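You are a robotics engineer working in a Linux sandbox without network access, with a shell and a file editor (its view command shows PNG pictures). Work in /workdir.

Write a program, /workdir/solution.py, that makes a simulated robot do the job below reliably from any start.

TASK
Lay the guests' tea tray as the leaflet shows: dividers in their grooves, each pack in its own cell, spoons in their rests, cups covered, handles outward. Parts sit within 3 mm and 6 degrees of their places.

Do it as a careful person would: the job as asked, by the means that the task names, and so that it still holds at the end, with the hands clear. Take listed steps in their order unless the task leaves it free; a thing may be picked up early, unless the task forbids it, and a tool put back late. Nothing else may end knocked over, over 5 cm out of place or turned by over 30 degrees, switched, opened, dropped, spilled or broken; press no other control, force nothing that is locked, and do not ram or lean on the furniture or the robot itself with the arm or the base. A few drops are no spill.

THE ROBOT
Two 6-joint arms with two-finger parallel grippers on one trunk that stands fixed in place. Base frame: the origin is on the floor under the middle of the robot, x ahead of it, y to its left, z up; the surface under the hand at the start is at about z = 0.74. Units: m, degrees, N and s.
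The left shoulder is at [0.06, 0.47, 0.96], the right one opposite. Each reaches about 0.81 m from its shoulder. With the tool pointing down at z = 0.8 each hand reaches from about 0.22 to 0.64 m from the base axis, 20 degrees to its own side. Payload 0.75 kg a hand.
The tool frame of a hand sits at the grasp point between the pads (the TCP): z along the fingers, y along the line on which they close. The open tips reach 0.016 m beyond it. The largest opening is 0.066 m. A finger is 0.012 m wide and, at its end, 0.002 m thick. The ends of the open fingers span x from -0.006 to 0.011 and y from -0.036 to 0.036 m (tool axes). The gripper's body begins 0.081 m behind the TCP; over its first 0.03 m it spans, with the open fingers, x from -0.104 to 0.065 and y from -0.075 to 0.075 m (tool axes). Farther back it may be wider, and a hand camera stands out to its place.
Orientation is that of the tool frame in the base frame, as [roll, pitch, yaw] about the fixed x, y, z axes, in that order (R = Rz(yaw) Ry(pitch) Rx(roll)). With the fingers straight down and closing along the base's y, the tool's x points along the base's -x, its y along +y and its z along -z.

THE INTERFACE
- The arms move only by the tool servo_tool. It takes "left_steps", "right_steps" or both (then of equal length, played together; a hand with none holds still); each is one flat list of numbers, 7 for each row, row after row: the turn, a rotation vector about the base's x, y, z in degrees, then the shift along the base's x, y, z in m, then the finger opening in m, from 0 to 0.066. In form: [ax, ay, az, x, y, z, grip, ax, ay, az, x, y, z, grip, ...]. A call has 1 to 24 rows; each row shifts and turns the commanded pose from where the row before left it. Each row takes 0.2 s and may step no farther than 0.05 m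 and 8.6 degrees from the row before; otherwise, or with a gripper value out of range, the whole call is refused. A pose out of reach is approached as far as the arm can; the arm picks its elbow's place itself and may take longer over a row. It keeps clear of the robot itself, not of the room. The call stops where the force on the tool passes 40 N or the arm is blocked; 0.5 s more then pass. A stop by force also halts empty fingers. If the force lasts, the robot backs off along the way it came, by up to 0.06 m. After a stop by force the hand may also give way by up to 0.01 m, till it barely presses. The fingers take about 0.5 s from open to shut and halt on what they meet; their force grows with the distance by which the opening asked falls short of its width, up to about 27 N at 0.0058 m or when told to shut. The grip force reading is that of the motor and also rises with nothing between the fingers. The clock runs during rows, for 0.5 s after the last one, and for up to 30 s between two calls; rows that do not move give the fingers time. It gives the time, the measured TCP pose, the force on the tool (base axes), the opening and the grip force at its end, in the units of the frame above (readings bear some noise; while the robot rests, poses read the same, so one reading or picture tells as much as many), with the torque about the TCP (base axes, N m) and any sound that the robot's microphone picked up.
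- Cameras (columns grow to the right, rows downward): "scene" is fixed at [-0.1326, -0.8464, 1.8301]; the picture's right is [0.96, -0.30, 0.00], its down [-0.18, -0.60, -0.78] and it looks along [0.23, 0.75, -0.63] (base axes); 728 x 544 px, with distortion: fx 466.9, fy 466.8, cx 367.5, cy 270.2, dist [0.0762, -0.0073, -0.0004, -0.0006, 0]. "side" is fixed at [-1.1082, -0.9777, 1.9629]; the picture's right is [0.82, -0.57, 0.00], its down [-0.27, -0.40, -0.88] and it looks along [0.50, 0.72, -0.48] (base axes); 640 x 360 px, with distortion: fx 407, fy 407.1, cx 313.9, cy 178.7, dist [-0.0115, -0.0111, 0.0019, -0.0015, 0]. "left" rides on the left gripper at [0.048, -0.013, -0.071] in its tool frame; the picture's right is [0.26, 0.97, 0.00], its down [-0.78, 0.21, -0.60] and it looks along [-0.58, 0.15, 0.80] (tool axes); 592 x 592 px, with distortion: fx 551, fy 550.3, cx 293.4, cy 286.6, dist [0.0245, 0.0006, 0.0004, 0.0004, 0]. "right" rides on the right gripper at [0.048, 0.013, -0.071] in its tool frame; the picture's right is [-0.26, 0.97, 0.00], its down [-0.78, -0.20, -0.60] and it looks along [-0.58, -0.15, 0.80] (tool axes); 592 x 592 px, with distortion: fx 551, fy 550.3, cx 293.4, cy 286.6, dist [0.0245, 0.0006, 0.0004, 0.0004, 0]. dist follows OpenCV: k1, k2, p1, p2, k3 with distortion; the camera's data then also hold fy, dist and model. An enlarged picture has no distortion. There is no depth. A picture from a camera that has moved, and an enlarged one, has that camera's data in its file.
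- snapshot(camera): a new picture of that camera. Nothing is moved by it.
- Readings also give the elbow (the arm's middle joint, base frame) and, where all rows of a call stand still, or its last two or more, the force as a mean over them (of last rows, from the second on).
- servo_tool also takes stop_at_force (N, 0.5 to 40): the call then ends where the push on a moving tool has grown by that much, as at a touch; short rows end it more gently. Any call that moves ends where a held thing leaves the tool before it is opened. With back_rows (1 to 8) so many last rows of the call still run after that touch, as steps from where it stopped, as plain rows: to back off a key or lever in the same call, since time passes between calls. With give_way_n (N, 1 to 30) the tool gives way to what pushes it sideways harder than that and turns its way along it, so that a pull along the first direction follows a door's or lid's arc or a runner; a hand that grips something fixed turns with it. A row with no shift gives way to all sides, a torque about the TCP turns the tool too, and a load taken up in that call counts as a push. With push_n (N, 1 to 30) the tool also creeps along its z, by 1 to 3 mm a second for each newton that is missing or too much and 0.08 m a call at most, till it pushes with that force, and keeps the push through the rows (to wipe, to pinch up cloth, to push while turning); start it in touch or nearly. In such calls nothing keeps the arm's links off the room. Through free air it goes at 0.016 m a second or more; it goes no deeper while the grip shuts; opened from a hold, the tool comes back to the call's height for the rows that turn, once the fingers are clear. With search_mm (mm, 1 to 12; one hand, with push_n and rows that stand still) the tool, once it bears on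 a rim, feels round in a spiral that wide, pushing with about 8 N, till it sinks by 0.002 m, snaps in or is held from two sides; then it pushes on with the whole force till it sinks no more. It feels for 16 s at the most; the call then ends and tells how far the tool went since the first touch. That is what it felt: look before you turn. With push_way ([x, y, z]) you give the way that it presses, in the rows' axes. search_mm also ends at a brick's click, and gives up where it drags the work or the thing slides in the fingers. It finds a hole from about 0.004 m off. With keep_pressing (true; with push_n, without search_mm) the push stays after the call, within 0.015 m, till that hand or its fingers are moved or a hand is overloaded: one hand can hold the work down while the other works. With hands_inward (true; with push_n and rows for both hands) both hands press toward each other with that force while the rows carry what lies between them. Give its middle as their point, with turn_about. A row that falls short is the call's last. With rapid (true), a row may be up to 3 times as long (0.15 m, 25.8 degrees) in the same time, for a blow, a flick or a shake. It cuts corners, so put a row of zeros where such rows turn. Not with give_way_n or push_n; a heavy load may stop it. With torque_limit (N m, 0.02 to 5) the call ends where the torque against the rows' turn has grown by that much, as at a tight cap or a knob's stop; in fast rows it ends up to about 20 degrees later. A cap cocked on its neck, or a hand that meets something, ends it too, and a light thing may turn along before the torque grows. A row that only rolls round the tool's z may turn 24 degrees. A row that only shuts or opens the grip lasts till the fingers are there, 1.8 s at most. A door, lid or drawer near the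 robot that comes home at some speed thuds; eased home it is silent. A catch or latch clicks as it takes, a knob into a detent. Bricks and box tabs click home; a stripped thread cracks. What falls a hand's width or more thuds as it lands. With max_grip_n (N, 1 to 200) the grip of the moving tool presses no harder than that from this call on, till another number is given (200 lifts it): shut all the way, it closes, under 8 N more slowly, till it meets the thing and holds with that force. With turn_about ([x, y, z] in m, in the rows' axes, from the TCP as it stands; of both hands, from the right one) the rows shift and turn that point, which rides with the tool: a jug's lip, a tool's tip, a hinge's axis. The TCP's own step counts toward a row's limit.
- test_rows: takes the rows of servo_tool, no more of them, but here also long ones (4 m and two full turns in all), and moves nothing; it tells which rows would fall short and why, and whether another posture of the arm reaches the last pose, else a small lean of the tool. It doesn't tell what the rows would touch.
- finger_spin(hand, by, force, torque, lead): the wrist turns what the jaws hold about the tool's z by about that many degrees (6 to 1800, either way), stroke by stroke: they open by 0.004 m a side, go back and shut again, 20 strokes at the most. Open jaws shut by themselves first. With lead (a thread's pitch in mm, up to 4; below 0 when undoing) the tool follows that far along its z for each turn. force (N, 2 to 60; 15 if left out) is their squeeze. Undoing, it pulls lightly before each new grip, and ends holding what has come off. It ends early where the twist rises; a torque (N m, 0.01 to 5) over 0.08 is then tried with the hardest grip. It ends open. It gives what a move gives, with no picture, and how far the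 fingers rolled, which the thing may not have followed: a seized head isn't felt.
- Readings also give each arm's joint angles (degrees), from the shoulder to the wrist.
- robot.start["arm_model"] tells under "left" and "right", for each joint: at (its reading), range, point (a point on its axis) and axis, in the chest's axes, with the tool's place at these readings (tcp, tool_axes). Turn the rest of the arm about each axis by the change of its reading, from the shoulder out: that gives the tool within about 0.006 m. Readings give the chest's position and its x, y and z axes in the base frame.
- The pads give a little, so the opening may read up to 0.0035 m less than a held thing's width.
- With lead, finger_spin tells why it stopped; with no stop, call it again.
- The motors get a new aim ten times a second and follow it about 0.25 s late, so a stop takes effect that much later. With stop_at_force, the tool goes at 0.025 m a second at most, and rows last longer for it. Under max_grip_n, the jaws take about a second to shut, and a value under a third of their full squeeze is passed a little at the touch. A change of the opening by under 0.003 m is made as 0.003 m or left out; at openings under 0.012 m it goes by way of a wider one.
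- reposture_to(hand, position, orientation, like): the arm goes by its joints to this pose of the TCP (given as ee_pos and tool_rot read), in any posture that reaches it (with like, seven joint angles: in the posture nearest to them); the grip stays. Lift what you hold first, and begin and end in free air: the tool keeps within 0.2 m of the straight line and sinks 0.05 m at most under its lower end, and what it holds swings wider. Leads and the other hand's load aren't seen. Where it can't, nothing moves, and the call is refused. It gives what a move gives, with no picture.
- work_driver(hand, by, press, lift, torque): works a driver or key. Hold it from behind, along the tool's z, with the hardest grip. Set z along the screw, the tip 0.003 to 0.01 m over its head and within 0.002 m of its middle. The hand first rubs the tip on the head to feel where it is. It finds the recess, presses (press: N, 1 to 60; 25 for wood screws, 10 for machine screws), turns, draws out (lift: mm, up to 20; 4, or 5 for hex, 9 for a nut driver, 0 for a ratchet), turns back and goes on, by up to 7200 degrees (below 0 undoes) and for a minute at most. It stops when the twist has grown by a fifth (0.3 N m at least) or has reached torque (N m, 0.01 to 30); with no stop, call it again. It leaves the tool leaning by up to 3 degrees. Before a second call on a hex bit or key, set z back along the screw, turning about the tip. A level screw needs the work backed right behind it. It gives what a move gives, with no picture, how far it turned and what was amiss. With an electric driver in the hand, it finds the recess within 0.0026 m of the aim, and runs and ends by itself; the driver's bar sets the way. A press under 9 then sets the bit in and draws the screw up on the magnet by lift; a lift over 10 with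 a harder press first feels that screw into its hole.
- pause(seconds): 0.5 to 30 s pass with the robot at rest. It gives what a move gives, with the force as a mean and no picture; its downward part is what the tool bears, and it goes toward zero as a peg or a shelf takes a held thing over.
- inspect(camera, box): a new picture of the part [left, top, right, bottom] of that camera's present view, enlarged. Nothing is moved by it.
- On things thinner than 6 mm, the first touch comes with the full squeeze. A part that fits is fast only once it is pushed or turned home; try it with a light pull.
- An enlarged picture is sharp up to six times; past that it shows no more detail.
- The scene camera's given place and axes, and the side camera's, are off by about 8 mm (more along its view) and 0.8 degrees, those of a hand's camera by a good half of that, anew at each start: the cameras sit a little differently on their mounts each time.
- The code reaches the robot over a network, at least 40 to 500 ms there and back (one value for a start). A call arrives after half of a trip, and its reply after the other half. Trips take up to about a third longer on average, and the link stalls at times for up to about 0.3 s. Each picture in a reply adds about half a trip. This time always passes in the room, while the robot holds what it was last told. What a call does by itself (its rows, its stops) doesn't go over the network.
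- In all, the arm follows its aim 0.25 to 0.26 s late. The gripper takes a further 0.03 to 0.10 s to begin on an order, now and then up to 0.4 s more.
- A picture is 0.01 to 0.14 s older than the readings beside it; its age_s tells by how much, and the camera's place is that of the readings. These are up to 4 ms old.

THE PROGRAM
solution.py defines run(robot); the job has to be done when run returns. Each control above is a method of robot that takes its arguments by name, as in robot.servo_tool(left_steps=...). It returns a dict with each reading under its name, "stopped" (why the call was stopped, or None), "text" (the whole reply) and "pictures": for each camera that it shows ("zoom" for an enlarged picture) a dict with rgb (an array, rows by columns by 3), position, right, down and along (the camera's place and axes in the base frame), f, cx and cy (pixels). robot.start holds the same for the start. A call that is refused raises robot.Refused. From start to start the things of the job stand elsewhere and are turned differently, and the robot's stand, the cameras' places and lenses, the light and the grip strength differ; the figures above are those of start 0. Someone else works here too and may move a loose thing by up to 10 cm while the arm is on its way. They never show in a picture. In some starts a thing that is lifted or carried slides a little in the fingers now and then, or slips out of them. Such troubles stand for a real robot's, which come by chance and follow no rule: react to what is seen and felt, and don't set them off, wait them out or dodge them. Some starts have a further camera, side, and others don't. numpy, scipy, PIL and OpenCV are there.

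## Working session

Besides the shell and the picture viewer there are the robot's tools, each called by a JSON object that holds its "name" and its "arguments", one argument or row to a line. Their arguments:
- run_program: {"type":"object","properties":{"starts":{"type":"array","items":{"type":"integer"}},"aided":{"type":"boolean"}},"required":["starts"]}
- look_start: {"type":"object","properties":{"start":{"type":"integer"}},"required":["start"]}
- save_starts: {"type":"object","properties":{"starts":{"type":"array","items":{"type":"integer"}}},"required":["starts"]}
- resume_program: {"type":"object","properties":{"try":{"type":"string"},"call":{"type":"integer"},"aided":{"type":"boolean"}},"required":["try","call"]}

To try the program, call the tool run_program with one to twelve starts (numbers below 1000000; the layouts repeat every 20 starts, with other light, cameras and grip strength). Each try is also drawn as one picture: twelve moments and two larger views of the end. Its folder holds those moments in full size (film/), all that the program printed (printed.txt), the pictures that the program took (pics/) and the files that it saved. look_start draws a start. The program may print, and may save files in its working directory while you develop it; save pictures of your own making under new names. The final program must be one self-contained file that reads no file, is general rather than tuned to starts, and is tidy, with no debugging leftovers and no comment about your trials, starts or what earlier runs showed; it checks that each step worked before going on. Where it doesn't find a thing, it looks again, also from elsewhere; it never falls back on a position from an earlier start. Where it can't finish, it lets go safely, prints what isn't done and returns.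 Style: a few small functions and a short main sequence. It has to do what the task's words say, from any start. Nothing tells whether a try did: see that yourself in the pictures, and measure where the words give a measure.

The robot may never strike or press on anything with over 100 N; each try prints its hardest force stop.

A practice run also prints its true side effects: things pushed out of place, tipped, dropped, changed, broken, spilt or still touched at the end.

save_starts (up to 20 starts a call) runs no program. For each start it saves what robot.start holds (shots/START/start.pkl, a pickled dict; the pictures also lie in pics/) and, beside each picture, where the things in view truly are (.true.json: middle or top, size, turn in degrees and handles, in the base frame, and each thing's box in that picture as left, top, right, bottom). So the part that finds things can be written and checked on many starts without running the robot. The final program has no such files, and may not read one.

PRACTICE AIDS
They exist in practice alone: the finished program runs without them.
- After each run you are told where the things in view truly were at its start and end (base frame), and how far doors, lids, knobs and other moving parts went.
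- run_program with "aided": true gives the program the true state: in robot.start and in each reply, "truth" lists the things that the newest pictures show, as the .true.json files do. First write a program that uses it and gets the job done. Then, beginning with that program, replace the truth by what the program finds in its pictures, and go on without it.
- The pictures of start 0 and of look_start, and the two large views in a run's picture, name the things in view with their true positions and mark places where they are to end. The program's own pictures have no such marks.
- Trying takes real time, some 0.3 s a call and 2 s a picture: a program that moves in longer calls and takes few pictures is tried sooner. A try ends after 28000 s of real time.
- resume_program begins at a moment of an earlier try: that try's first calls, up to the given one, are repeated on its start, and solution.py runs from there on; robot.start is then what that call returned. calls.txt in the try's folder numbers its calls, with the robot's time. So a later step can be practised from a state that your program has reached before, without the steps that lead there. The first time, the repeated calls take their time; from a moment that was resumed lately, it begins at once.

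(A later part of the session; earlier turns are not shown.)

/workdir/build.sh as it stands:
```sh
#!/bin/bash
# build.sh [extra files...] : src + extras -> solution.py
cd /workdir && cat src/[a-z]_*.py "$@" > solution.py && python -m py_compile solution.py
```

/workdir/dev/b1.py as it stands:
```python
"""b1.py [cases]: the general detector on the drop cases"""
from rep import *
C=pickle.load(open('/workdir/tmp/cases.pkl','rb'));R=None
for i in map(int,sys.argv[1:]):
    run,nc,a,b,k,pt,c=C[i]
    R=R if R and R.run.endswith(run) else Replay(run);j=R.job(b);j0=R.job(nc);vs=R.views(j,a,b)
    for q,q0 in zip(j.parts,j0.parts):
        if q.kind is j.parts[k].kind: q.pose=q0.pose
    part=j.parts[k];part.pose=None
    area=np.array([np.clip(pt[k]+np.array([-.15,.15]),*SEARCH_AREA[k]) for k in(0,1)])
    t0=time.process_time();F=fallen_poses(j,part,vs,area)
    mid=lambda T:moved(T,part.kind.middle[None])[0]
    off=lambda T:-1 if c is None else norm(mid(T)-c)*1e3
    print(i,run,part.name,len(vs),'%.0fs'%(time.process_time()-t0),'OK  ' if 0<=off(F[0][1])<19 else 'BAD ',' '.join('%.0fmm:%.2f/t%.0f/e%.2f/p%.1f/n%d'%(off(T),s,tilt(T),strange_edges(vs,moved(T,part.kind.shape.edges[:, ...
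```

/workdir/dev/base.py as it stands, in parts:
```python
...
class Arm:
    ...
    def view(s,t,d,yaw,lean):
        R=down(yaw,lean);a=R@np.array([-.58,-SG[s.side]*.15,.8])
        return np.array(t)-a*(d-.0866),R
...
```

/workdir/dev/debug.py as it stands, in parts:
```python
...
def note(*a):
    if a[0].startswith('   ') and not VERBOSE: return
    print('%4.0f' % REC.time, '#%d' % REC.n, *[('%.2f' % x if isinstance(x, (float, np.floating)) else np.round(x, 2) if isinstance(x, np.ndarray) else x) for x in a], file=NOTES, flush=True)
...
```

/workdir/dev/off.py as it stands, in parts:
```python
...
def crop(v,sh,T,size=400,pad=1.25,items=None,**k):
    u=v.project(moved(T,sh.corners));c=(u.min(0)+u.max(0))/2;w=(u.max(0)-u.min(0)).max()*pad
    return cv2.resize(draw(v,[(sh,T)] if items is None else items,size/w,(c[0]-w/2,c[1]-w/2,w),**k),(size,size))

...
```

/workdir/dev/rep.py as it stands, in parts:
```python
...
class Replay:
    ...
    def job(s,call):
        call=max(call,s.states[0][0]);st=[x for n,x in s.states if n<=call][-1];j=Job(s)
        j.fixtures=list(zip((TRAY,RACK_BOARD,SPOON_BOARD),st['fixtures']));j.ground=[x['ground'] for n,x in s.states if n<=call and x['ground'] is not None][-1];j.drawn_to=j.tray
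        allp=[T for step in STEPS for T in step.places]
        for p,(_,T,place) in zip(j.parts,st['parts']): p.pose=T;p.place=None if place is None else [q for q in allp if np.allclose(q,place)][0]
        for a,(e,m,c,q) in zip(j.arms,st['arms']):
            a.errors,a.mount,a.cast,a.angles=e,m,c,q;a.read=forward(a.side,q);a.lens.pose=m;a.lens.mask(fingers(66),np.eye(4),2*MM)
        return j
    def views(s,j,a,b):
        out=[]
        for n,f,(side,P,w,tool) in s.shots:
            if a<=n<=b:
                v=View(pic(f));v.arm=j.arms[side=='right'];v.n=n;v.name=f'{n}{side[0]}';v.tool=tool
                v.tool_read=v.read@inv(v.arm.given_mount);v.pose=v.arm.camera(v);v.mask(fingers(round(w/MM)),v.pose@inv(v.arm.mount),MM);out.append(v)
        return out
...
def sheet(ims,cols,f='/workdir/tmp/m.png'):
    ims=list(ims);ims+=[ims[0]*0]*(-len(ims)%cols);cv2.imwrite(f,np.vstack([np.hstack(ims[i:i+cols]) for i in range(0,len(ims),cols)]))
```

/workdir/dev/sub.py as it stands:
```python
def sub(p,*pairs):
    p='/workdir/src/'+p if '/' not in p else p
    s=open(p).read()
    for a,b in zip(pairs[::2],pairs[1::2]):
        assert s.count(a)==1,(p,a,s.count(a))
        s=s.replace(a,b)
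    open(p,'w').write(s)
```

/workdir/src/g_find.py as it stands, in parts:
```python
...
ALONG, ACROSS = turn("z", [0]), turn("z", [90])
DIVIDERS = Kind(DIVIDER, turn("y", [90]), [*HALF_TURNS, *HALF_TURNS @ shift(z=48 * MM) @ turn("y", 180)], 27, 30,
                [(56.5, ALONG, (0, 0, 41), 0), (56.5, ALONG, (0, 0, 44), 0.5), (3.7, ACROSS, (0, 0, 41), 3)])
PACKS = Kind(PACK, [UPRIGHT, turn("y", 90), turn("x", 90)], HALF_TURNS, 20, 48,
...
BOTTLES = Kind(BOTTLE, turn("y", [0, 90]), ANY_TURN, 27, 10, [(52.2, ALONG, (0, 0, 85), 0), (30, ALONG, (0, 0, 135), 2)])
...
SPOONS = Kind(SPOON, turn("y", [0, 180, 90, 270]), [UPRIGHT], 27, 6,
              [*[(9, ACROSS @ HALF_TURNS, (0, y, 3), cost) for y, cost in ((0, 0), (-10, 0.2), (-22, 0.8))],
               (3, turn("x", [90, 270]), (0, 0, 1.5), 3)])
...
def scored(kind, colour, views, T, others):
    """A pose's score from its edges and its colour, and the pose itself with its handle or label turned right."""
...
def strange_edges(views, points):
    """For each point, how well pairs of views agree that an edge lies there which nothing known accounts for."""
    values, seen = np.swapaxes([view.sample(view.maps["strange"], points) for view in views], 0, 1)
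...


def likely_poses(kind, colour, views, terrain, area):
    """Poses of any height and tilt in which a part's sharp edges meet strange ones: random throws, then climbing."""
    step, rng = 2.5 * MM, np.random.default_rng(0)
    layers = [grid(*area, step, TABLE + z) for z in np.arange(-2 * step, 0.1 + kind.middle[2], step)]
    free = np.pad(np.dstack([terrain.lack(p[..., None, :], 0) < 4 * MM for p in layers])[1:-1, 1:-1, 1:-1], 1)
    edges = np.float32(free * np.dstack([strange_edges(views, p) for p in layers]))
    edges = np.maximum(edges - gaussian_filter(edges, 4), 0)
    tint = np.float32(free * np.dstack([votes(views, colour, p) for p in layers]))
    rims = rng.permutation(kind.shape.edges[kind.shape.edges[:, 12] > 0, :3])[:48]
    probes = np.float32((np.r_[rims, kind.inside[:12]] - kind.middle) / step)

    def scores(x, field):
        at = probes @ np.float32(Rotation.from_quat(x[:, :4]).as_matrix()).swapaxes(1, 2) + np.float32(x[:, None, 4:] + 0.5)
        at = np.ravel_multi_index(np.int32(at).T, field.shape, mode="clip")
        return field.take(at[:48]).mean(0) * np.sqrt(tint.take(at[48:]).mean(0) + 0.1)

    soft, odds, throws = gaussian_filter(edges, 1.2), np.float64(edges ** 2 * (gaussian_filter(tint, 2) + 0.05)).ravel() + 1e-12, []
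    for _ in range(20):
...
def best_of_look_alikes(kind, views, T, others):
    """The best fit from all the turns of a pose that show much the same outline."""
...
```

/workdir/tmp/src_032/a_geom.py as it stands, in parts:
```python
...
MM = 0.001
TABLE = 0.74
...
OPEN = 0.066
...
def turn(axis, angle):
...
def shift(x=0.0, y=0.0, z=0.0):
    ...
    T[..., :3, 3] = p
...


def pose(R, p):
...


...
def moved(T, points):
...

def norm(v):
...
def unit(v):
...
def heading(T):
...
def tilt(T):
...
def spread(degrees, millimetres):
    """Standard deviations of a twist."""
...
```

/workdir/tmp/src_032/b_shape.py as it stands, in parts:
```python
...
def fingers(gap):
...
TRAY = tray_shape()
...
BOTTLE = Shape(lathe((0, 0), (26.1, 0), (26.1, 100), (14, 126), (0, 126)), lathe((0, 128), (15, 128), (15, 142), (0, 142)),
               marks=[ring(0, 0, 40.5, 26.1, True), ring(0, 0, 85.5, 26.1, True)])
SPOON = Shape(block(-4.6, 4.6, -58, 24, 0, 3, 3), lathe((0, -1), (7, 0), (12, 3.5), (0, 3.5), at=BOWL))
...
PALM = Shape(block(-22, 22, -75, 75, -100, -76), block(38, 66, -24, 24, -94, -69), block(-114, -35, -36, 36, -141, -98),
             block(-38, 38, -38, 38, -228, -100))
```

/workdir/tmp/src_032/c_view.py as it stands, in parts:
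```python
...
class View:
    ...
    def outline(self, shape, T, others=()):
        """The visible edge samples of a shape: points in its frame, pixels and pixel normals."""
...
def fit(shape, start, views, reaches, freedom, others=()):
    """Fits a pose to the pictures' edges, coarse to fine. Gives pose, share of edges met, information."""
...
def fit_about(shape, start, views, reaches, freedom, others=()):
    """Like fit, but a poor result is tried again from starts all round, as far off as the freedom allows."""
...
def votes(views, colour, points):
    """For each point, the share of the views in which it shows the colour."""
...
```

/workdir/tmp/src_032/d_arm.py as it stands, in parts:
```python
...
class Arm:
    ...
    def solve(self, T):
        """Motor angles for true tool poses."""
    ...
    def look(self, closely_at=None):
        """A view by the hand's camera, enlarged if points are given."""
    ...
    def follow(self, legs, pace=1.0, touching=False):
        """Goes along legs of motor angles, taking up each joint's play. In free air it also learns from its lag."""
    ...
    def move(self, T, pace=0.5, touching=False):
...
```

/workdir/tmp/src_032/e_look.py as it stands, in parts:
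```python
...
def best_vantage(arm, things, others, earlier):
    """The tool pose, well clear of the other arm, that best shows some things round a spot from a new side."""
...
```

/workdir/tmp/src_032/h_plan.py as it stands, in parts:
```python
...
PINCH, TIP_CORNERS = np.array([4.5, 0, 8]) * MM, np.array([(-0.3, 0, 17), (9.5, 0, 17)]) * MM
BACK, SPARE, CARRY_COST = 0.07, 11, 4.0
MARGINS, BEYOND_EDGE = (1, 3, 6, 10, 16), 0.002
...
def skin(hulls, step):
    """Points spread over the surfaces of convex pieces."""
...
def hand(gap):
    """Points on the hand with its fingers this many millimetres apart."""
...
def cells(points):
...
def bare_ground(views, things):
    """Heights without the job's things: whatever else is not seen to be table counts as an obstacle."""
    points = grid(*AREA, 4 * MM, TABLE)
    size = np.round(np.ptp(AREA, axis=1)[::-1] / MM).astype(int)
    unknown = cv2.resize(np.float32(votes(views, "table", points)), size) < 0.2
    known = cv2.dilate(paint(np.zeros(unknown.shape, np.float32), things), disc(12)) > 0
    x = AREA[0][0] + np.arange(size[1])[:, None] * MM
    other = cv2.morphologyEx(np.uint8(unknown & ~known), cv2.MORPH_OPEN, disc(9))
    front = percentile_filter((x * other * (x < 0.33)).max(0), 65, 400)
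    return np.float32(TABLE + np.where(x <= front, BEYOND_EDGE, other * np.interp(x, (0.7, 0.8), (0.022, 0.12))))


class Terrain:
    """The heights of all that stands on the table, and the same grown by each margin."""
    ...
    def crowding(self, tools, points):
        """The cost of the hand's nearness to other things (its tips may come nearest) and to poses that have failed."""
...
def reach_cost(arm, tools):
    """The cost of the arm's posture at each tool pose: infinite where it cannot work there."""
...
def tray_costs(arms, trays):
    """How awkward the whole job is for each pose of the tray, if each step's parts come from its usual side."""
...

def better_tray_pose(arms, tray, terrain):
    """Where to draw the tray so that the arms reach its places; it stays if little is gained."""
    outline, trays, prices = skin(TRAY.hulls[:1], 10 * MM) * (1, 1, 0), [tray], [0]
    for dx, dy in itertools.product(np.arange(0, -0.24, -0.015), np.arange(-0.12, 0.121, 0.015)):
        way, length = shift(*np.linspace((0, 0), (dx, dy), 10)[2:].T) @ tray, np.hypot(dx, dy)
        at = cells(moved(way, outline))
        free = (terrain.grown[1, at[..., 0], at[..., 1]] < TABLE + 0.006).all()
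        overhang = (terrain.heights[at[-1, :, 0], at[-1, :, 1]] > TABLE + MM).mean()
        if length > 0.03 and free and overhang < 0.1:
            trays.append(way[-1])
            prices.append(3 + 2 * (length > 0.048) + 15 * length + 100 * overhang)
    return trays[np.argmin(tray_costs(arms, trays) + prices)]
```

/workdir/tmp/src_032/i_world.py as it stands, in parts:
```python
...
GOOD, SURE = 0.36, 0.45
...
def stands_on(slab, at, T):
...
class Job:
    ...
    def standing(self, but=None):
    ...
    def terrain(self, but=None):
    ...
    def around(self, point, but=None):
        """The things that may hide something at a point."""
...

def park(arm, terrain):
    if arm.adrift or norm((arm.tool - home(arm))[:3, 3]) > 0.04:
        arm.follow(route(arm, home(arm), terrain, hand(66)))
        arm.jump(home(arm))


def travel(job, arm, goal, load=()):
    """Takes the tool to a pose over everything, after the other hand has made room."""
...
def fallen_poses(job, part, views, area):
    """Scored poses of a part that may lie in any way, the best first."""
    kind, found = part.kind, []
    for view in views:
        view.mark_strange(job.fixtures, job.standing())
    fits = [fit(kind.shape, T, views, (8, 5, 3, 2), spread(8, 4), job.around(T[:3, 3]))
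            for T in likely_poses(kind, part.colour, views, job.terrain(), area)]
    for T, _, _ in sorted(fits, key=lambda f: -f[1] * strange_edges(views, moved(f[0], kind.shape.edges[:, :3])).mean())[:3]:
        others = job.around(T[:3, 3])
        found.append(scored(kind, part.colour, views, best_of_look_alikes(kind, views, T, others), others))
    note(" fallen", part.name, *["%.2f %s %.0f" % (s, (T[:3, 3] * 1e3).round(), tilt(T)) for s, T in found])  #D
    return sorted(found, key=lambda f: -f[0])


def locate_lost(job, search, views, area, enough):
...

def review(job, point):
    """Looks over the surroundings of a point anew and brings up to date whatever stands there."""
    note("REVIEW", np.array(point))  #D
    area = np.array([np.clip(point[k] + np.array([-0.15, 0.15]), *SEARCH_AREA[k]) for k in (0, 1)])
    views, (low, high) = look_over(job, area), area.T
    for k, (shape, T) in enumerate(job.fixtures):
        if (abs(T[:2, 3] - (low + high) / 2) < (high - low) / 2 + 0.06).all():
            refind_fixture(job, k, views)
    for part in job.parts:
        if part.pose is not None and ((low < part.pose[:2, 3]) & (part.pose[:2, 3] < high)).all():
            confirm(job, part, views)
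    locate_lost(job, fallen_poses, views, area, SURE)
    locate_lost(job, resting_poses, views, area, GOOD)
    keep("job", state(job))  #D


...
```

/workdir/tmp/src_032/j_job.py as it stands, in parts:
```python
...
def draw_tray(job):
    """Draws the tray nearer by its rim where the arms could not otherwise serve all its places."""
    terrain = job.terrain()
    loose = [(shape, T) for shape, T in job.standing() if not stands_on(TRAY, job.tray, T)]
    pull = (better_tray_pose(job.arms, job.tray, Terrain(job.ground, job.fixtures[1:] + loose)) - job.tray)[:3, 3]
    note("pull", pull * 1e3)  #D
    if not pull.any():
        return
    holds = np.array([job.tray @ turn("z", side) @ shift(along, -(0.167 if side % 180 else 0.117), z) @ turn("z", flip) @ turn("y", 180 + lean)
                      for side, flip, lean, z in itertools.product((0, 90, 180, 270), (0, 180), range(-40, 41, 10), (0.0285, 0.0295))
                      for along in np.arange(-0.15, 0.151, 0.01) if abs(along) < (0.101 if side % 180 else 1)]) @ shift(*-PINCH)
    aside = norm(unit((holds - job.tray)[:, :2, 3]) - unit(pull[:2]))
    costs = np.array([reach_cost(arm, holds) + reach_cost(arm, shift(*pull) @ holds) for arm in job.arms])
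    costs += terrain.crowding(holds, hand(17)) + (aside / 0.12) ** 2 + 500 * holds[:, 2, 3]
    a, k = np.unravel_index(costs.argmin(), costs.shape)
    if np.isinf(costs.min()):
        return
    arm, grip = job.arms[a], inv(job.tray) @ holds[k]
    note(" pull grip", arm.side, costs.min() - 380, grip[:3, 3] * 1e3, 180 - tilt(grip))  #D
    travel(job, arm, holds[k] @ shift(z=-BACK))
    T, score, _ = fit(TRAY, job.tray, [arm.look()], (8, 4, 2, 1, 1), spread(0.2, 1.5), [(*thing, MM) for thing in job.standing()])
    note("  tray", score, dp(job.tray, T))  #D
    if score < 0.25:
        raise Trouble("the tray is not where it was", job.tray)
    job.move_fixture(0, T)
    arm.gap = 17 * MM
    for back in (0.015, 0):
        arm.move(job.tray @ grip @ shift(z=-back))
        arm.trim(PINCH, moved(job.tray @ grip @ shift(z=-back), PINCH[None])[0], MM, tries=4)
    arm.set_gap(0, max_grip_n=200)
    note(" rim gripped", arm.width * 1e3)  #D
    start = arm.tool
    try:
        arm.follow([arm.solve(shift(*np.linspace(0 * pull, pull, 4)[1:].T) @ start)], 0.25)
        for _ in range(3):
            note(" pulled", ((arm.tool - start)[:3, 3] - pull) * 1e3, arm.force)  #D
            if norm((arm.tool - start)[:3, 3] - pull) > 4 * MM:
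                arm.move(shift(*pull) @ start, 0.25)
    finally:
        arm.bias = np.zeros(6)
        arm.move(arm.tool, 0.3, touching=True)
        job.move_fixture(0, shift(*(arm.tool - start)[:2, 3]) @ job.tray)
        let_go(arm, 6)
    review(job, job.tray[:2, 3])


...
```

View /workdir/tmp/m.png

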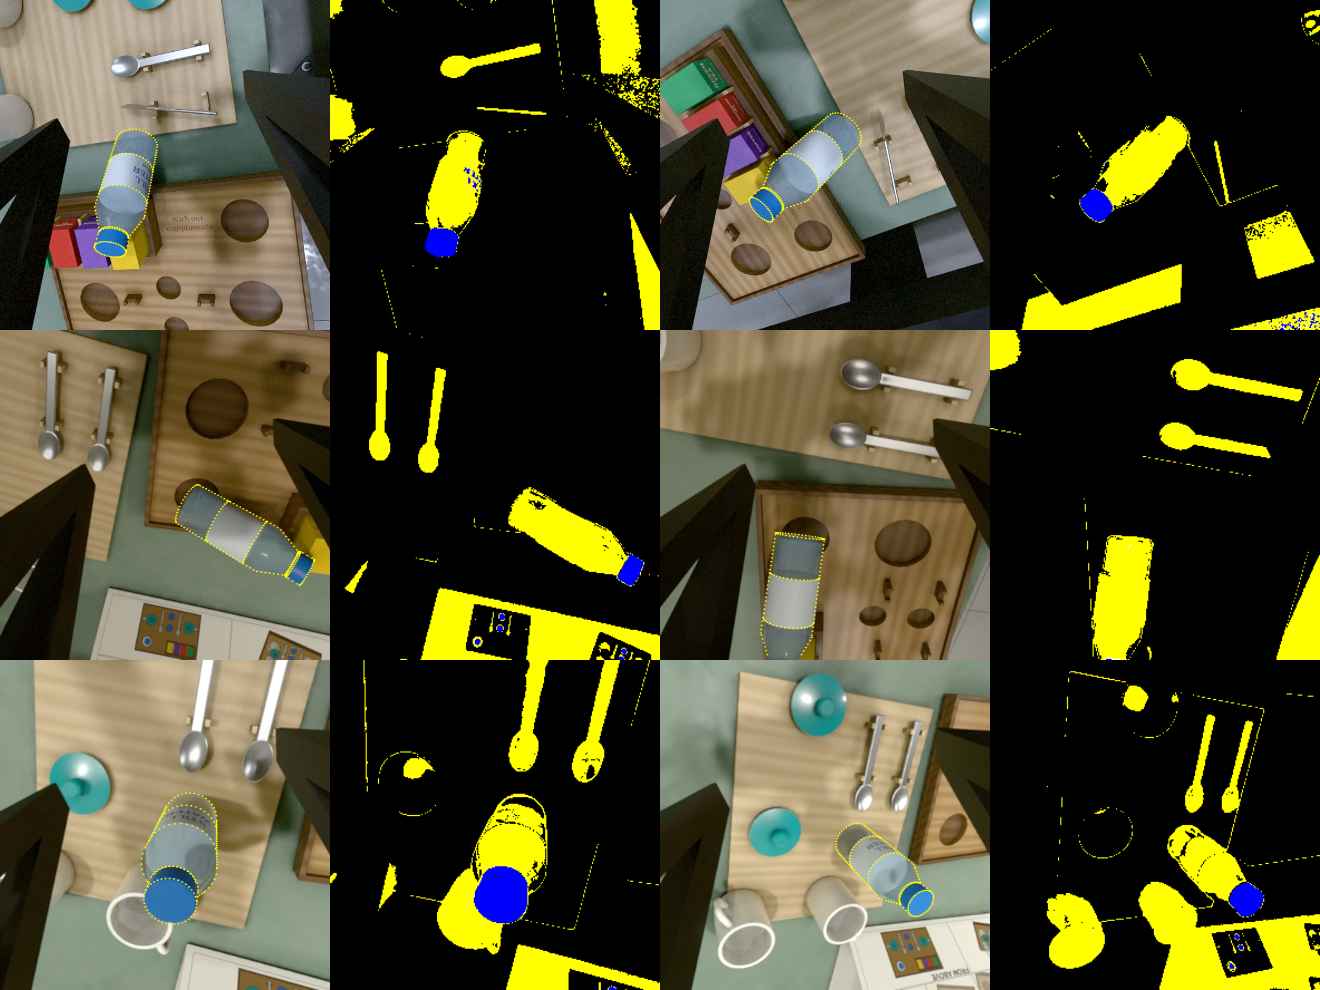

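```bash
cd /workdir/dev && cat > e.py <<'E'
from sub import sub
sub('g_find.py',
'''    """Poses of any height and tilt in which a part's sharp edges meet strange ones: random throws, then climbing."""
''','''    """Poses of any height and tilt in which a part's sharp edges meet strange ones: random throws, then climbing.

    The bottle has few sharp edges, so its blue cap stands in for them.
    """
''',
'''    edges = np.float32(free * np.dstack([strange_edges(views, p) for p in layers]))
    edges = np.maximum(edges - gaussian_filter(edges, 4), 0)
''','''    if kind is BOTTLES:
        rims, edges = BOTTLE.hulls[1], np.float32(free * np.dstack([votes(views, "blue", p) for p in layers]))
    else:
        rims, edges = kind.shape.edges[kind.shape.edges[:, 12] > 0, :3], np.float32(free * np.dstack([strange_edges(views, p) for p in layers]))
        edges = np.maximum(edges - gaussian_filter(edges, 4), 0)
''',
'''    rims = rng.permutation(kind.shape.edges[kind.shape.edges[:, 12] > 0, :3])[:48]
    probes = np.float32((np.r_[rims, kind.inside[:12]] - kind.middle) / step)''',
'''    probes = np.float32((np.r_[np.resize(rng.permutation(rims), (48, 3)), kind.inside[:16]] - kind.middle) / step)''')
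sub('i_world.py',
'''        found.append(scored(kind, part.colour, views, best_of_look_alikes(kind, views, T, others), others))
''','''        score, T = scored(kind, part.colour, views, best_of_look_alikes(kind, views, T, others), others)
        shown, whole = (sum(len(view.outline(kind.shape, T, hiding)[0]) for view in views) for hiding in (others, ()))
        found.append((score * min(1, shown / (0.55 * whole + 1)) - 0.1 * (part.colour == "wood"), T))
''',
'''    """Scored poses of a part that may lie in any way, the best first."""''',
'''    """Scored poses of a part that may lie in any way, the best first. Wood among wood, and what is mostly hidden, count less."""''',
'locate_lost(job, fallen_poses, views, area, SURE)','locate_lost(job, fallen_poses, views, area, 0.41)')
E
python3 e.py; (python3 b1.py 2 9 13 14 16 18 23 24 27 6 0 > ../tmp/b1a.txt 2>&1 &) ; python3 b1.py 29 36 40 42 46 48 32 37 39 34 49 38 > ../tmp/b1b.txt 2>&1; cat ../tmp/b1a.txt ../tmp/b1b.txt
```

```text
2 029_start24 divider 4 4s OK   5mm:0.54/t11/e0.35/p-0.5/n420 5mm:0.47/t10/e0.34/p-0.3/n412 70mm:0.16/t96/e0.03/p4.0/n112
9 032_start21 divider 6 5s OK   1mm:0.57/t90/e0.60/p0.3/n534 124mm:0.15/t157/e0.02/p2.0/n559 108mm:0.15/t86/e0.06/p4.0/n155
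13 032_start21 cover 6 6s OK   7mm:0.27/t156/e0.17/p1.1/n583 13mm:0.25/t143/e0.17/p3.4/n582 17mm:0.22/t127/e0.20/p3.2/n553
14 032_start23 divider 6 4s OK   1mm:0.65/t83/e0.29/p0.4/n410 1mm:0.65/t83/e0.29/p0.4/n410 35mm:0.14/t73/e0.13/p-2.1/n469
16 032_start23 bottle 6 11s BAD  -1mm:0.54/t35/e0.12/p-7.2/n1215 -1mm:0.54/t35/e0.12/p-7.2/n1215 -1mm:0.53/t35/e0.12/p-5.6/n1215
18 032_start23 spoon 6 7s BAD  31mm:0.61/t1/e0.60/p-0.1/n770 33mm:0.37/t156/e0.44/p2.5/n603 43mm:0.35/t169/e0.30/p0.3/n739
23 032_start33 divider 6 6s OK   1mm:0.50/t180/e0.46/p7.8/n415 18mm:0.20/t47/e0.27/p-3.0/n630 31mm:0.18/t83/e0.13/p4.9/n192
24 032_start33 divider 6 6s OK   1mm:0.56/t90/e0.59/p-0.4/n630 5mm:0.39/t92/e0.52/p0.5/n560 23mm:0.30/t95/e0.44/p2.8/n501
27 032_start33 bottle 6 9s BAD  -1mm:0.45/t60/e0.10/p6.4/n799 -1mm:0.45/t60/e0.10/p4.5/n795 -1mm:0.44/t60/e0.10/p9.1/n798
6 032_start19 spoon 6 8s OK   3mm:0.57/t176/e0.39/p-1.7/n735 159mm:0.18/t96/e0.51/p4.2/n663 147mm:0.15/t113/e0.44/p5.1/n709
0 029_start20 cup 4 10s OK   11mm:0.66/t1/e0.18/p-6.2/n586 11mm:0.66/t1/e0.18/p-6.2/n586 34mm:0.20/t149/e0.08/p2.2/n555
29 032_start35 divider 6 4s OK   2mm:0.55/t89/e0.49/p0.3/n578 106mm:0.29/t81/e0.30/p7.3/n283 54mm:0.24/t87/e0.20/p6.1/n177
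36 032_start37 divider 6 5s OK   1mm:0.63/t90/e0.55/p0.0/n541 237mm:0.23/t75/e0.46/p-48.0/n315 105mm:0.20/t149/e0.27/p1.1/n461
40 032_start38 divider 6 5s OK   1mm:0.58/t92/e0.26/p-1.0/n539 6mm:0.37/t89/e0.19/p0.8/n531 182mm:0.21/t41/e0.07/p9.8/n259
42 032_start49 divider 6 4s OK   1mm:0.54/t94/e0.35/p-1.0/n537 1mm:0.54/t94/e0.35/p-1.9/n537 20mm:0.18/t136/e0.28/p9.0/n449
46 032_start52 divider 6 5s BAD  127mm:0.59/t87/e0.31/p1.8/n353 127mm:0.59/t87/e0.31/p1.8/n353 120mm:0.29/t91/e0.46/p-12.5/n397
48 032_start52 divider 6 6s BAD  82mm:0.27/t88/e0.12/p3.0/n307 52mm:0.22/t122/e0.16/p2.9/n496 116mm:0.12/t67/e0.08/p10.0/n215
32 032_start35 bottle 4 8s BAD  -1mm:0.49/t0/e0.15/p0.6/n680 -1mm:0.49/t0/e0.15/p0.5/n679 -1mm:0.49/t0/e0.15/p0.5/n683
37 032_start37 bottle 4 8s BAD  -1mm:0.42/t0/e0.13/p-0.5/n797 -1mm:0.41/t0/e0.13/p-0.5/n796 -1mm:0.41/t0/e0.13/p-0.4/n805
39 032_start37 spoon 6 7s OK   1mm:0.56/t177/e0.49/p-0.3/n664 14mm:0.35/t156/e0.34/p3.8/n559 33mm:0.33/t157/e0.25/p1.4/n602
34 032_start35 cover 6 6s OK   2mm:0.48/t0/e0.25/p-0.6/n536 2mm:0.48/t0/e0.26/p-0.7/n536 19mm:0.15/t94/e0.14/p12.7/n496
49 032_start52 sugar 6 7s OK   3mm:0.71/t0/e0.47/p0.1/n795 3mm:0.70/t0/e0.47/p0.1/n795 132mm:0.07/t66/e0.51/p-32.3/n626
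38 032_start37 milk 6 7s OK   1mm:0.72/t0/e0.28/p-1.1/n483 10mm:0.18/t89/e0.21/p1.8/n668 163mm:0.09/t77/e0.30/p-0.3/n537
```

```bash
cd /workdir/dev && cat > x7.py <<'E'
from rep import *
import re
ims=[]
for run in ('032_start19','032_start26','032_start37','032_start21'):
    R=Replay(run);W=[];n=-1
    for name,a,r in R.raw:
        if name!='keep': n+=1
        elif a=='watch': W.append((n,r))
    L=open(R.run+'/notes.txt').read().splitlines();num=lambda l:int(l.split('#')[1].split()[0])
    car=[(num(l),'spoon' in l) for l in L if 'CARRY' in l]
    done=set()
    for n,(tool,hold,tray,width,st) in W:
        c=[c for c in car if c[0]<n][-1]
        if not c[1] or (c[0],1) in done: continue
        done.add((c[0],int((c[0],0) in done)))
        j=R.job(n);v=R.views(j,n,n)[0];T=tool@hold
        others=[(fingers(round(width/MM)),tool,MM),(PALM,tool,0)]
        T,s,_=fit_about(SPOON,T,[v],(18,12,7,4,2,2),spread(2,3),others)
        F=T@shift(z=3*MM)@turn('y',180)
        F,s2,_=max((fit(SPOON,F@shift(z=dz),[v],(9,6,4,2,2),spread(4,2),others) for dz in(-MM,0,MM)),key=lambda f:f[1])
        s1=fit(SPOON,T,[v],(1,1),spread(2,1),others)[1];s3=fit(SPOON,F,[v],(1,1),spread(2,1),others)[1]
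        print(run,n,'%.2f %.2f | %.2f %.2f'%(s,s2,s1,s3),'elev %.0f'%np.degrees(np.arcsin(unit(v.pose[:3,3]-T[:3,3])[2])))
        if len(ims)<8: ims+=[crop(v,SPOON,T,330,others=others),crop(v,SPOON,F,330,others=others)]
sheet(ims,4)
E
python3 x7.py
```

```text
032_start19 551 0.28 0.28 | 0.19 0.19 elev 32
032_start19 553 0.33 0.37 | 0.24 0.24 elev 36
032_start19 771 0.68 0.46 | 0.59 0.32 elev 30
032_start19 773 0.63 0.49 | 0.48 0.37 elev 37
032_start26 435 0.42 0.45 | 0.31 0.33 elev 38
032_start26 437 0.38 0.27 | 0.28 0.19 elev 29
032_start26 530 0.29 0.30 | 0.18 0.20 elev 40
032_start26 532 0.20 0.19 | 0.13 0.13 elev 29
032_start26 582 0.00 0.00 | 0.00 0.00 elev 44
032_start26 584 0.72 0.56 | 0.60 0.46 elev 32
032_start37 534 0.68 0.49 | 0.59 0.43 elev 45
032_start37 536 0.71 0.56 | 0.58 0.43 elev 40
032_start37 641 0.64 0.43 | 0.53 0.36 elev 36
032_start37 643 0.57 0.60 | 0.49 0.49 elev 34
032_start21 554 0.66 0.53 | 0.56 0.40 elev 47
032_start21 556 0.71 0.51 | 0.57 0.39 elev 35
032_start21 642 0.69 0.55 | 0.56 0.41 elev 34
032_start21 644 0.72 0.57 | 0.62 0.43 elev 29
```

View /workdir/tmp/m.png

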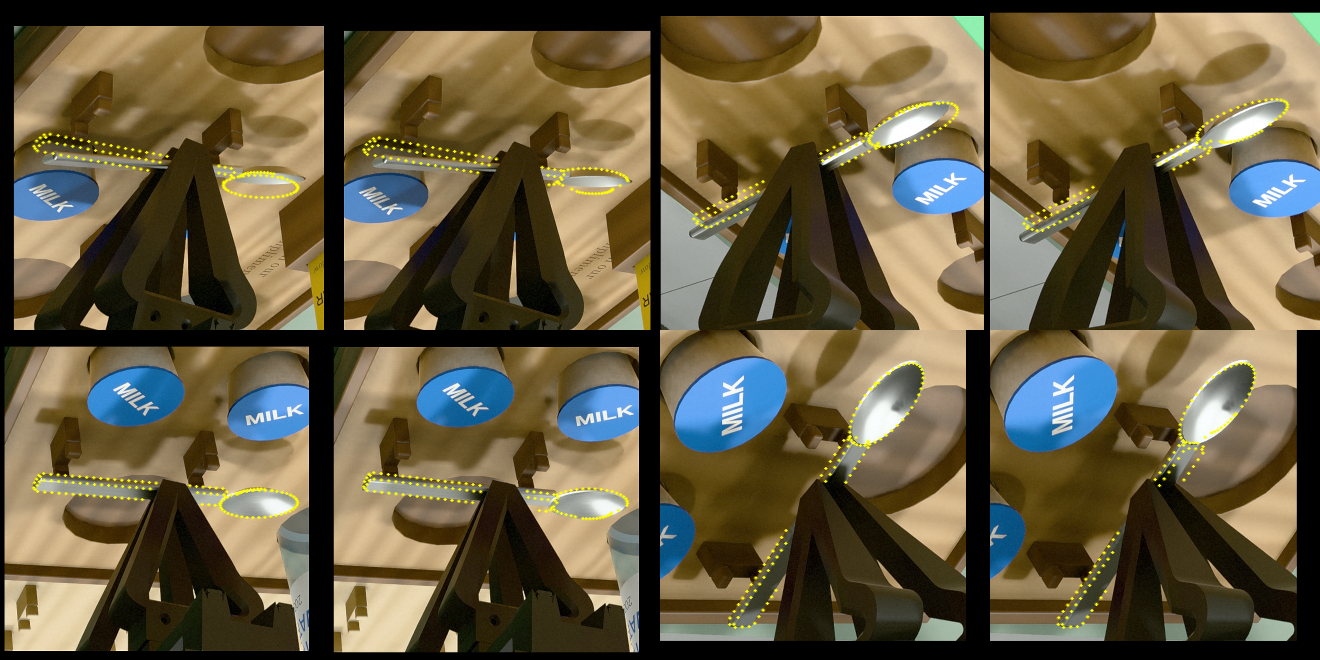

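```bash
cd /workdir/dev && cat > e.py <<'E'
from sub import sub
sub('g_find.py',
'(3.7, ACROSS, (0, 0, 41), 3)])','(3.7, ACROSS, (0, 0, 41), 3),\n                 (48, turn("x", [90]), (0, 21, 24), 3)])')
sub('h_plan.py',
'np.where(x <= front, BEYOND_EDGE','np.where(x <= front + 0.015 * other, BEYOND_EDGE',
'if length > 0.03 and free and overhang < 0.1:','if length > 0.03 and free and overhang < 0.1 and moved(way[-1], outline)[:, 0].min() > 0.245:')
sub('i_world.py',
'''def park(arm, terrain):
''','''def park(arm, terrain):
    arm.gap = OPEN
''',
'''    locate_lost(job, fallen_poses, views, area, 0.41)
    locate_lost(job, resting_poses, views, area, GOOD)
''','''    lost = [part for part in job.parts if part.pose is None]
    locate_lost(job, fallen_poses, views, area, 0.41)
    locate_lost(job, resting_poses, views, area, GOOD)
    for part in lost:
        if part.kind is SPOONS and part.pose is not None:
            tell_spoon_faces(job, views[0].arm, part)
''',
'''def review(job, point):''','''def tell_spoon_faces(job, arm, part):
    """Only enlarged views show which face of a spoon is up."""
    others, views = job.around(part.pose[:3, 3], part), []
    for _ in range(4):
        travel(job, arm, best_vantage(arm, [(SPOON, part.pose, 0)], others, views))
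        views.append(arm.look(moved(part.pose, 1.3 * SPOON.corners)))

    def likeness(T):
        return sum(fit_about(SPOON, T, [view], (18, 12, 7, 4, 2, 2), spread(4, 2), others)[1] for view in views)
    note(" faces", tilt(part.pose), likeness(part.pose), likeness(part.pose @ shift(z=3 * MM) @ turn("y", 180)))  #D
    part.pose = max(part.pose, part.pose @ shift(z=3 * MM) @ turn("y", 180), key=likeness)


def review(job, point):''')
sub('j_job.py',
'''    start = arm.tool
    try:
        arm.follow([arm.solve(shift(*np.linspace(0 * pull, pull, 4)[1:].T) @ start)], 0.25)
        for _ in range(3):
            note(" pulled", ((arm.tool - start)[:3, 3] - pull) * 1e3, arm.force)  #D
            if norm((arm.tool - start)[:3, 3] - pull) > 4 * MM:
                arm.move(shift(*pull) @ start, 0.25)
    finally:
        arm.bias = np.zeros(6)
''','''    start, aim = arm.tool, 0 * pull
    try:
        for _ in range(4):  # the arm is soft, so its aim has to run ahead
            lag = (pull - (arm.tool - start)[:3, 3]) * (1, 1, 0)
            note(" pulled", lag * 1e3, arm.force)  #D
            if norm(lag) > 5 * MM and norm(aim - pull) < norm(pull) + 0.03:
                arm.follow([arm.solve(shift(*np.linspace(aim, aim + lag, 4)[1:].T) @ start)], 0.25, touching=True)
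                aim = aim + lag
    finally:
''')
E
python3 e.py; sed -n '/    def follow/,/    def lead/p' ../src/d_arm.py
```

```text
    def follow(self, legs, pace=1.0, touching=False):
        """Goes along legs of motor angles, taking up each joint's play. In free air it also learns from its lag."""
        poses, way = [], [self.angles]
        for waypoints in legs:
            way = np.vstack([way[-1], waypoints])
            steps = np.diff(way, axis=0)
            leads = self.lead(way[1:], np.sign(steps) * (abs(steps) > 0.05), touching)
            aims = np.minimum(way + np.vstack([leads[0], leads]), np.add(JOINT_HIGH, (5, 0.9, 5, 5, 4, 5)))
            poses, self.wrist = poses + eased(self.side, aims, pace), aims[-1, 3:]
        self.send(poses)
        if not touching:
            self.learn((0.3, 0.8, 0.6, 0.2, 0.2, 0.2) * (abs(steps[-1]) > PLAY) * np.clip(way[-1] - self.angles, -1.5, 1.5))

    def lead(self, q, directions, touching):
```

```bash
cd /workdir/dev && cat > e.py <<'E'
from sub import sub
sub('j_job.py',
'''    start, aim = arm.tool, 0 * pull
    try:
        for _ in range(4):  # the arm is soft, so its aim has to run ahead
            lag = (pull - (arm.tool - start)[:3, 3]) * (1, 1, 0)
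            note(" pulled", lag * 1e3, arm.force)  #D
            if norm(lag) > 5 * MM and norm(aim - pull) < norm(pull) + 0.03:
                arm.follow([arm.solve(shift(*np.linspace(aim, aim + lag, 4)[1:].T) @ start)], 0.25, touching=True)
                aim = aim + lag
''','''    start, lag, lead = arm.tool, pull, 0 * pull
    try:
        for _ in range(3):  # the arm is soft, so its aim has to run ahead
            if norm(lag) > 5 * MM:
                arm.follow([arm.solve(shift(*np.linspace(pull - lag, pull + lead, 4)[1:].T) @ start)], 0.25, touching=True)
                lag = (pull - (arm.tool - start)[:3, 3]) * (1, 1, 0)
                lead = np.clip(lead + lag, -0.025, 0.025)
                note(" pulled", lag * 1e3, arm.force)  #D
''')
E
python3 e.py; cat > x8.py <<'E'
from rep import *
runs=['029_start20','032_start21','029_start22','032_start23','029_start24','029_start25','032_start26','029_start27','029_start28','032_start49','029_start30','029_start31','032_start52','032_start33','031_start14','032_start35','031_start16','032_start37','032_start38','032_start19']
for run in runs:
    R=Replay(run);j=R.job(0)
    g=j.ground.copy();front=np.where(abs(g-TABLE-BEYOND_EDGE)<1e-4)[0];
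    m=cv2.dilate(np.uint8(abs(g-TABLE-BEYOND_EDGE)<1e-4),np.ones((31,1)))>0;g[m&(g>TABLE+.001)]=TABLE+BEYOND_EDGE
    loose = [(shape, T) for shape, T in j.standing() if not stands_on(TRAY, j.tray, T)]
    T=better_tray_pose(j.arms,j.tray,Terrain(g,j.fixtures[1:]+loose))
    old=[l for l in open(R.run+'/notes.txt') if ' pull [' in l][:1]
    print(run,(j.tray[:2,3]*1e3).round(),'%.0f'%heading(j.tray),'pull',((T-j.tray)[:2,3]*1e3).round(),'cost',tray_costs(j.arms,[j.tray,T]).round(),'front %.3f'%(np.median((abs(g-TABLE-BEYOND_EDGE)<1e-4).sum(0))*1e-3+.2),'trayfront %.3f'%moved(T,TRAY.corners)[:,0].min(),old[0].split('pull')[1].strip() if old else '',flush=True)
E
python3 x8.py
```

```text
029_start20 [424.  82.] 92 pull [-45. -30.] cost [32. 23.] front 0.255 trayfront 0.253 [-45. -30.   0.]
032_start21 [406.  96.] -90 pull [-30. -30.] cost [23. 17.] front 0.239 trayfront 0.255 [-30. -30.   0.]
029_start22 [468. 134.] -96 pull [-45. -15.] cost [100.  25.] front 0.248 trayfront 0.287 [-45. -15.   0.]
032_start23 [489.  30.] 178 pull [-60.  60.] cost [176.  35.] front 0.249 trayfront 0.255 [-90.  30.   0.]
029_start24 [587. 121.] -88 pull [-150.  -45.] cost [269.  23.] front 0.306 trayfront 0.310 [-150.  -45.    0.]
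029_start25 [522. 105.] -11 pull [-45. -15.] cost [102.  26.] front 0.299 trayfront 0.287 [-45. -15.   0.]
032_start26 [379. 136.] -91 pull [0. 0.] cost [24. 24.] front 0.200 trayfront 0.257 [0. 0. 0.]
029_start27 [470. -14.] -176 pull [-45.  60.] cost [168.  49.] front 0.252 trayfront 0.247 [-45.  60.   0.]
029_start28 [515.  28.] -89 pull [-135.  -15.] cost [35.  8.] front 0.242 trayfront 0.258 [-135.  -15.    0.]
032_start49 [523.  39.] 175 pull [-75.  45.] cost [189.  38.] front 0.299 trayfront 0.268 [-45.   0.   0.]
029_start30 [473. -30.] -91 pull [-105.   15.] cost [20.  7.] front 0.243 trayfront 0.245 [-105.   15.    0.]
029_start31 [513. -18.] -88 pull [-90.  15.] cost [69. 10.] front 0.270 trayfront 0.297 [-90.  15.   0.]
032_start52 [493. 127.] -92 pull [-120.  -30.] cost [107.  22.] front 0.200 trayfront 0.245 [-180.  -30.    0.]
032_start33 [481.  86.] -86 pull [-105.  -30.] cost [26. 14.] front 0.249 trayfront 0.245 [-105.  -30.    0.]
031_start14 [526.  92.] -93 pull [-135.  -45.] cost [77. 18.] front 0.248 trayfront 0.262 [-135.  -45.    0.]
032_start35 [478.  80.] -97 pull [-90. -30.] cost [28. 18.] front 0.246 trayfront 0.248 [-90. -30.   0.]
031_start16 [454.  82.] -89 pull [-75. -30.] cost [24. 15.] front 0.243 trayfront 0.255 [-75. -30.   0.]
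032_start37 [458.  23.] -89 pull [-45. -15.] cost [18.  9.] front 0.251 trayfront 0.289 [-45. -15.   0.]
032_start38 [463.  16.] -86 pull [-45.   0.] cost [18.  9.] front 0.255 trayfront 0.287 [-45.   0.   0.]
032_start19 [460.  86.] -87 pull [-15. -45.] cost [25. 18.] front 0.292 trayfront 0.318 [-15. -45.   0.]
```

```bash
cd /workdir/dev && cat > e.py <<'E'
from sub import sub
import re
s=open('/workdir/src/h_plan.py').read()
s=s[:s.index('def better_tray_pose')]+'''def free_pulls(tray, terrain):
    """The shifts by which the tray can be drawn nearer over bare table, each with its price."""
    outline = skin(TRAY.hulls[:1], 10 * MM) * (1, 1, 0)
    for dx, dy in itertools.product(np.arange(0, -0.24, -0.015), np.arange(-0.12, 0.121, 0.015)):
        way, length = shift(*np.linspace((0, 0), (dx, dy), 10)[2:].T) @ tray, np.hypot(dx, dy)
        at = cells(moved(way, outline))
        overhang = (terrain.heights[at[-1, :, 0], at[-1, :, 1]] > TABLE + MM).mean()
        if length > 0.03 and overhang < 0.1 and (terrain.grown[1, at[..., 0], at[..., 1]] < TABLE + 0.006).all():
            yield np.array([dx, dy, 0]), 3 + 2 * (length > 0.048) + 15 * length + 100 * overhang


def plan_pull(arms, tray, terrain, surroundings):
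    """The shift, the arm and the grip on the rim for drawing the tray within reach; None if little is gained."""
    rim = np.array([turn("z", side) @ shift(along, -(0.167 if side % 180 else 0.117), z) @ turn("z", flip) @ turn("y", 180 + lean)
                    for side, flip, lean, z in itertools.product((0, 90, 180, 270), (0, 180), range(-40, 41, 10), (0.0285, 0.0295))
                    for along in np.arange(-0.15, 0.151, 0.01) if abs(along) < 0.101 or side % 180 == 0]) @ shift(*-PINCH)
    at_start = [reach_cost(arm, tray @ rim) for arm in arms] + terrain.crowding(tray @ rim, hand(17)) + 500 * (rim[:, 2, 3] - 0.0365)
    plans = [(tray_costs(arms, [tray])[0], None)]
    for pull, price in free_pulls(tray, surroundings):
        aside = norm(unit((tray @ rim - tray)[:, :2, 3]) - unit(pull[:2]))
        costs = at_start + [reach_cost(arm, shift(*pull) @ tray @ rim) for arm in arms] + (aside / 0.12) ** 2
        a, k = np.unravel_index(costs.argmin(), costs.shape)
        plans.append((tray_costs(arms, [shift(*pull) @ tray])[0] + price + max(costs.min() - 3, 0) / 3, (pull, arms[a], rim[k])))
    return min(plans, key=lambda plan: plan[0])[1]
'''
open('/workdir/src/h_plan.py','w').write(s)
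s=open('/workdir/src/j_job.py').read()
a=s.index('    terrain = job.terrain()\n    loose');b=s.index('    T, score, _ = fit(TRAY, job.tray, [arm.look()]')
s=s[:a]+'''    loose = [(shape, T) for shape, T in job.standing() if not stands_on(TRAY, job.tray, T)]
    plan = plan_pull(job.arms, job.tray, job.terrain(), Terrain(job.ground, job.fixtures[1:] + loose))
    if plan is None:
        return
    pull, arm, grip = plan
    note("pull", pull * 1e3, arm.side, grip[:3, 3] * 1e3, 180 - tilt(grip))  #D
    travel(job, arm, job.tray @ grip @ shift(z=-BACK))
'''+s[b:]
open('/workdir/src/j_job.py','w').write(s)
E
python3 e.py; python3 - <<'E'
s=open('/workdir/dev/x8.py').read()
s=s.replace("T=better_tray_pose(j.arms,j.tray,Terrain(g,j.fixtures[1:]+loose))","t0=time.time();P=plan_pull(j.arms,j.tray,j.terrain(),Terrain(g,j.fixtures[1:]+loose));T=j.tray if P is None else shift(*P[0])@j.tray;print('%.0fs'%(time.time()-t0),P and (P[1].side[0],(P[2][:2,3]*1e3).round(),'aside %.2f'%norm(unit((j.tray@P[2]-j.tray)[:2,3])-unit(P[0][:2]))),end=' ')").replace("print(run,(j.tray[:2,3]*1e3).round(),","print(run[4:],")
open('/workdir/dev/x8.py','w').write(s)
E
python3 x8.py | sed 's/array//'
```

```text
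2s None start20 92 pull [0. 0.] cost [32. 32.] front 0.255 trayfront 0.298 [-45. -30.   0.]
1s ('r', ([ 114., -117.]), 'aside 0.01') start21 -90 pull [-30. -30.] cost [23. 17.] front 0.239 trayfront 0.255 [-30. -30.   0.]
1s ('l', ([  56., -117.]), 'aside 0.03') start22 -96 pull [-45. -15.] cost [100.  25.] front 0.248 trayfront 0.287 [-45. -15.   0.]
2s ('l', ([ 124., -117.]), 'aside 0.00') start23 178 pull [-60.  60.] cost [176.  35.] front 0.249 trayfront 0.255 [-90.  30.   0.]
2s ('l', ([  25., -117.]), 'aside 0.04') start24 -88 pull [-150.  -45.] cost [269.  23.] front 0.306 trayfront 0.310 [-150.  -45.    0.]
1s ('l', ([-167.,  -96.]), 'aside 0.01') start25 -11 pull [-45. -15.] cost [102.  26.] front 0.299 trayfront 0.287 [-45. -15.   0.]
3s None start26 -91 pull [0. 0.] cost [24. 24.] front 0.200 trayfront 0.257 [0. 0. 0.]
2s ('l', ([ 124., -117.]), 'aside 0.01') start27 -176 pull [-75.  60.] cost [168.  28.] front 0.252 trayfront 0.217 [-45.  60.   0.]
2s ('l', ([  15., -117.]), 'aside 0.02') start28 -89 pull [-135.  -15.] cost [35.  8.] front 0.242 trayfront 0.258 [-135.  -15.    0.]
2s ('l', ([167., -84.]), 'aside 0.01') start49 175 pull [-75.  45.] cost [189.  38.] front 0.299 trayfront 0.268 [-45.   0.   0.]
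2s ('r', ([ -14., -117.]), 'aside 0.00') start30 -91 pull [-105.   15.] cost [20.  7.] front 0.243 trayfront 0.245 [-105.   15.    0.]
2s ('l', ([ -25., -117.]), 'aside 0.01') start31 -88 pull [-90.  15.] cost [69. 10.] front 0.270 trayfront 0.297 [-90.  15.   0.]
3s ('l', ([  35., -117.]), 'aside 0.00') start52 -92 pull [-120.  -30.] cost [107.  22.] front 0.200 trayfront 0.245 [-180.  -30.    0.]
2s ('l', ([  26., -117.]), 'aside 0.00') start33 -86 pull [-105.  -30.] cost [26. 14.] front 0.249 trayfront 0.245 [-105.  -30.    0.]
3s ('l', ([  45., -117.]), 'aside 0.01') start14 -93 pull [-135.  -45.] cost [77. 18.] front 0.248 trayfront 0.262 [-135.  -45.    0.]
2s ('l', ([  56., -117.]), 'aside 0.00') start35 -97 pull [-90. -30.] cost [28. 18.] front 0.246 trayfront 0.248 [-90. -30.   0.]
2s ('l', ([  46., -117.]), 'aside 0.02') start16 -89 pull [-75. -30.] cost [24. 15.] front 0.243 trayfront 0.255 [-75. -30.   0.]
2s ('r', ([  34., -117.]), 'aside 0.02') start37 -89 pull [-45. -15.] cost [18.  9.] front 0.251 trayfront 0.289 [-45. -15.   0.]
2s ('l', ([  -5., -117.]), 'aside 0.01') start38 -86 pull [-45.   0.] cost [18.  9.] front 0.255 trayfront 0.287 [-45.   0.   0.]
2s ('r', ([167., -64.]), 'aside 0.00') start19 -87 pull [-15. -45.] cost [25. 18.] front 0.292 trayfront 0.318 [-15. -45.   0.]
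```

```bash
cd /workdir && ./build.sh dev/debug.py && python3 -m py_compile solution.py && rm -rf tmp/src_033 && cp -r src tmp/src_033
```

```text
(no output)
```

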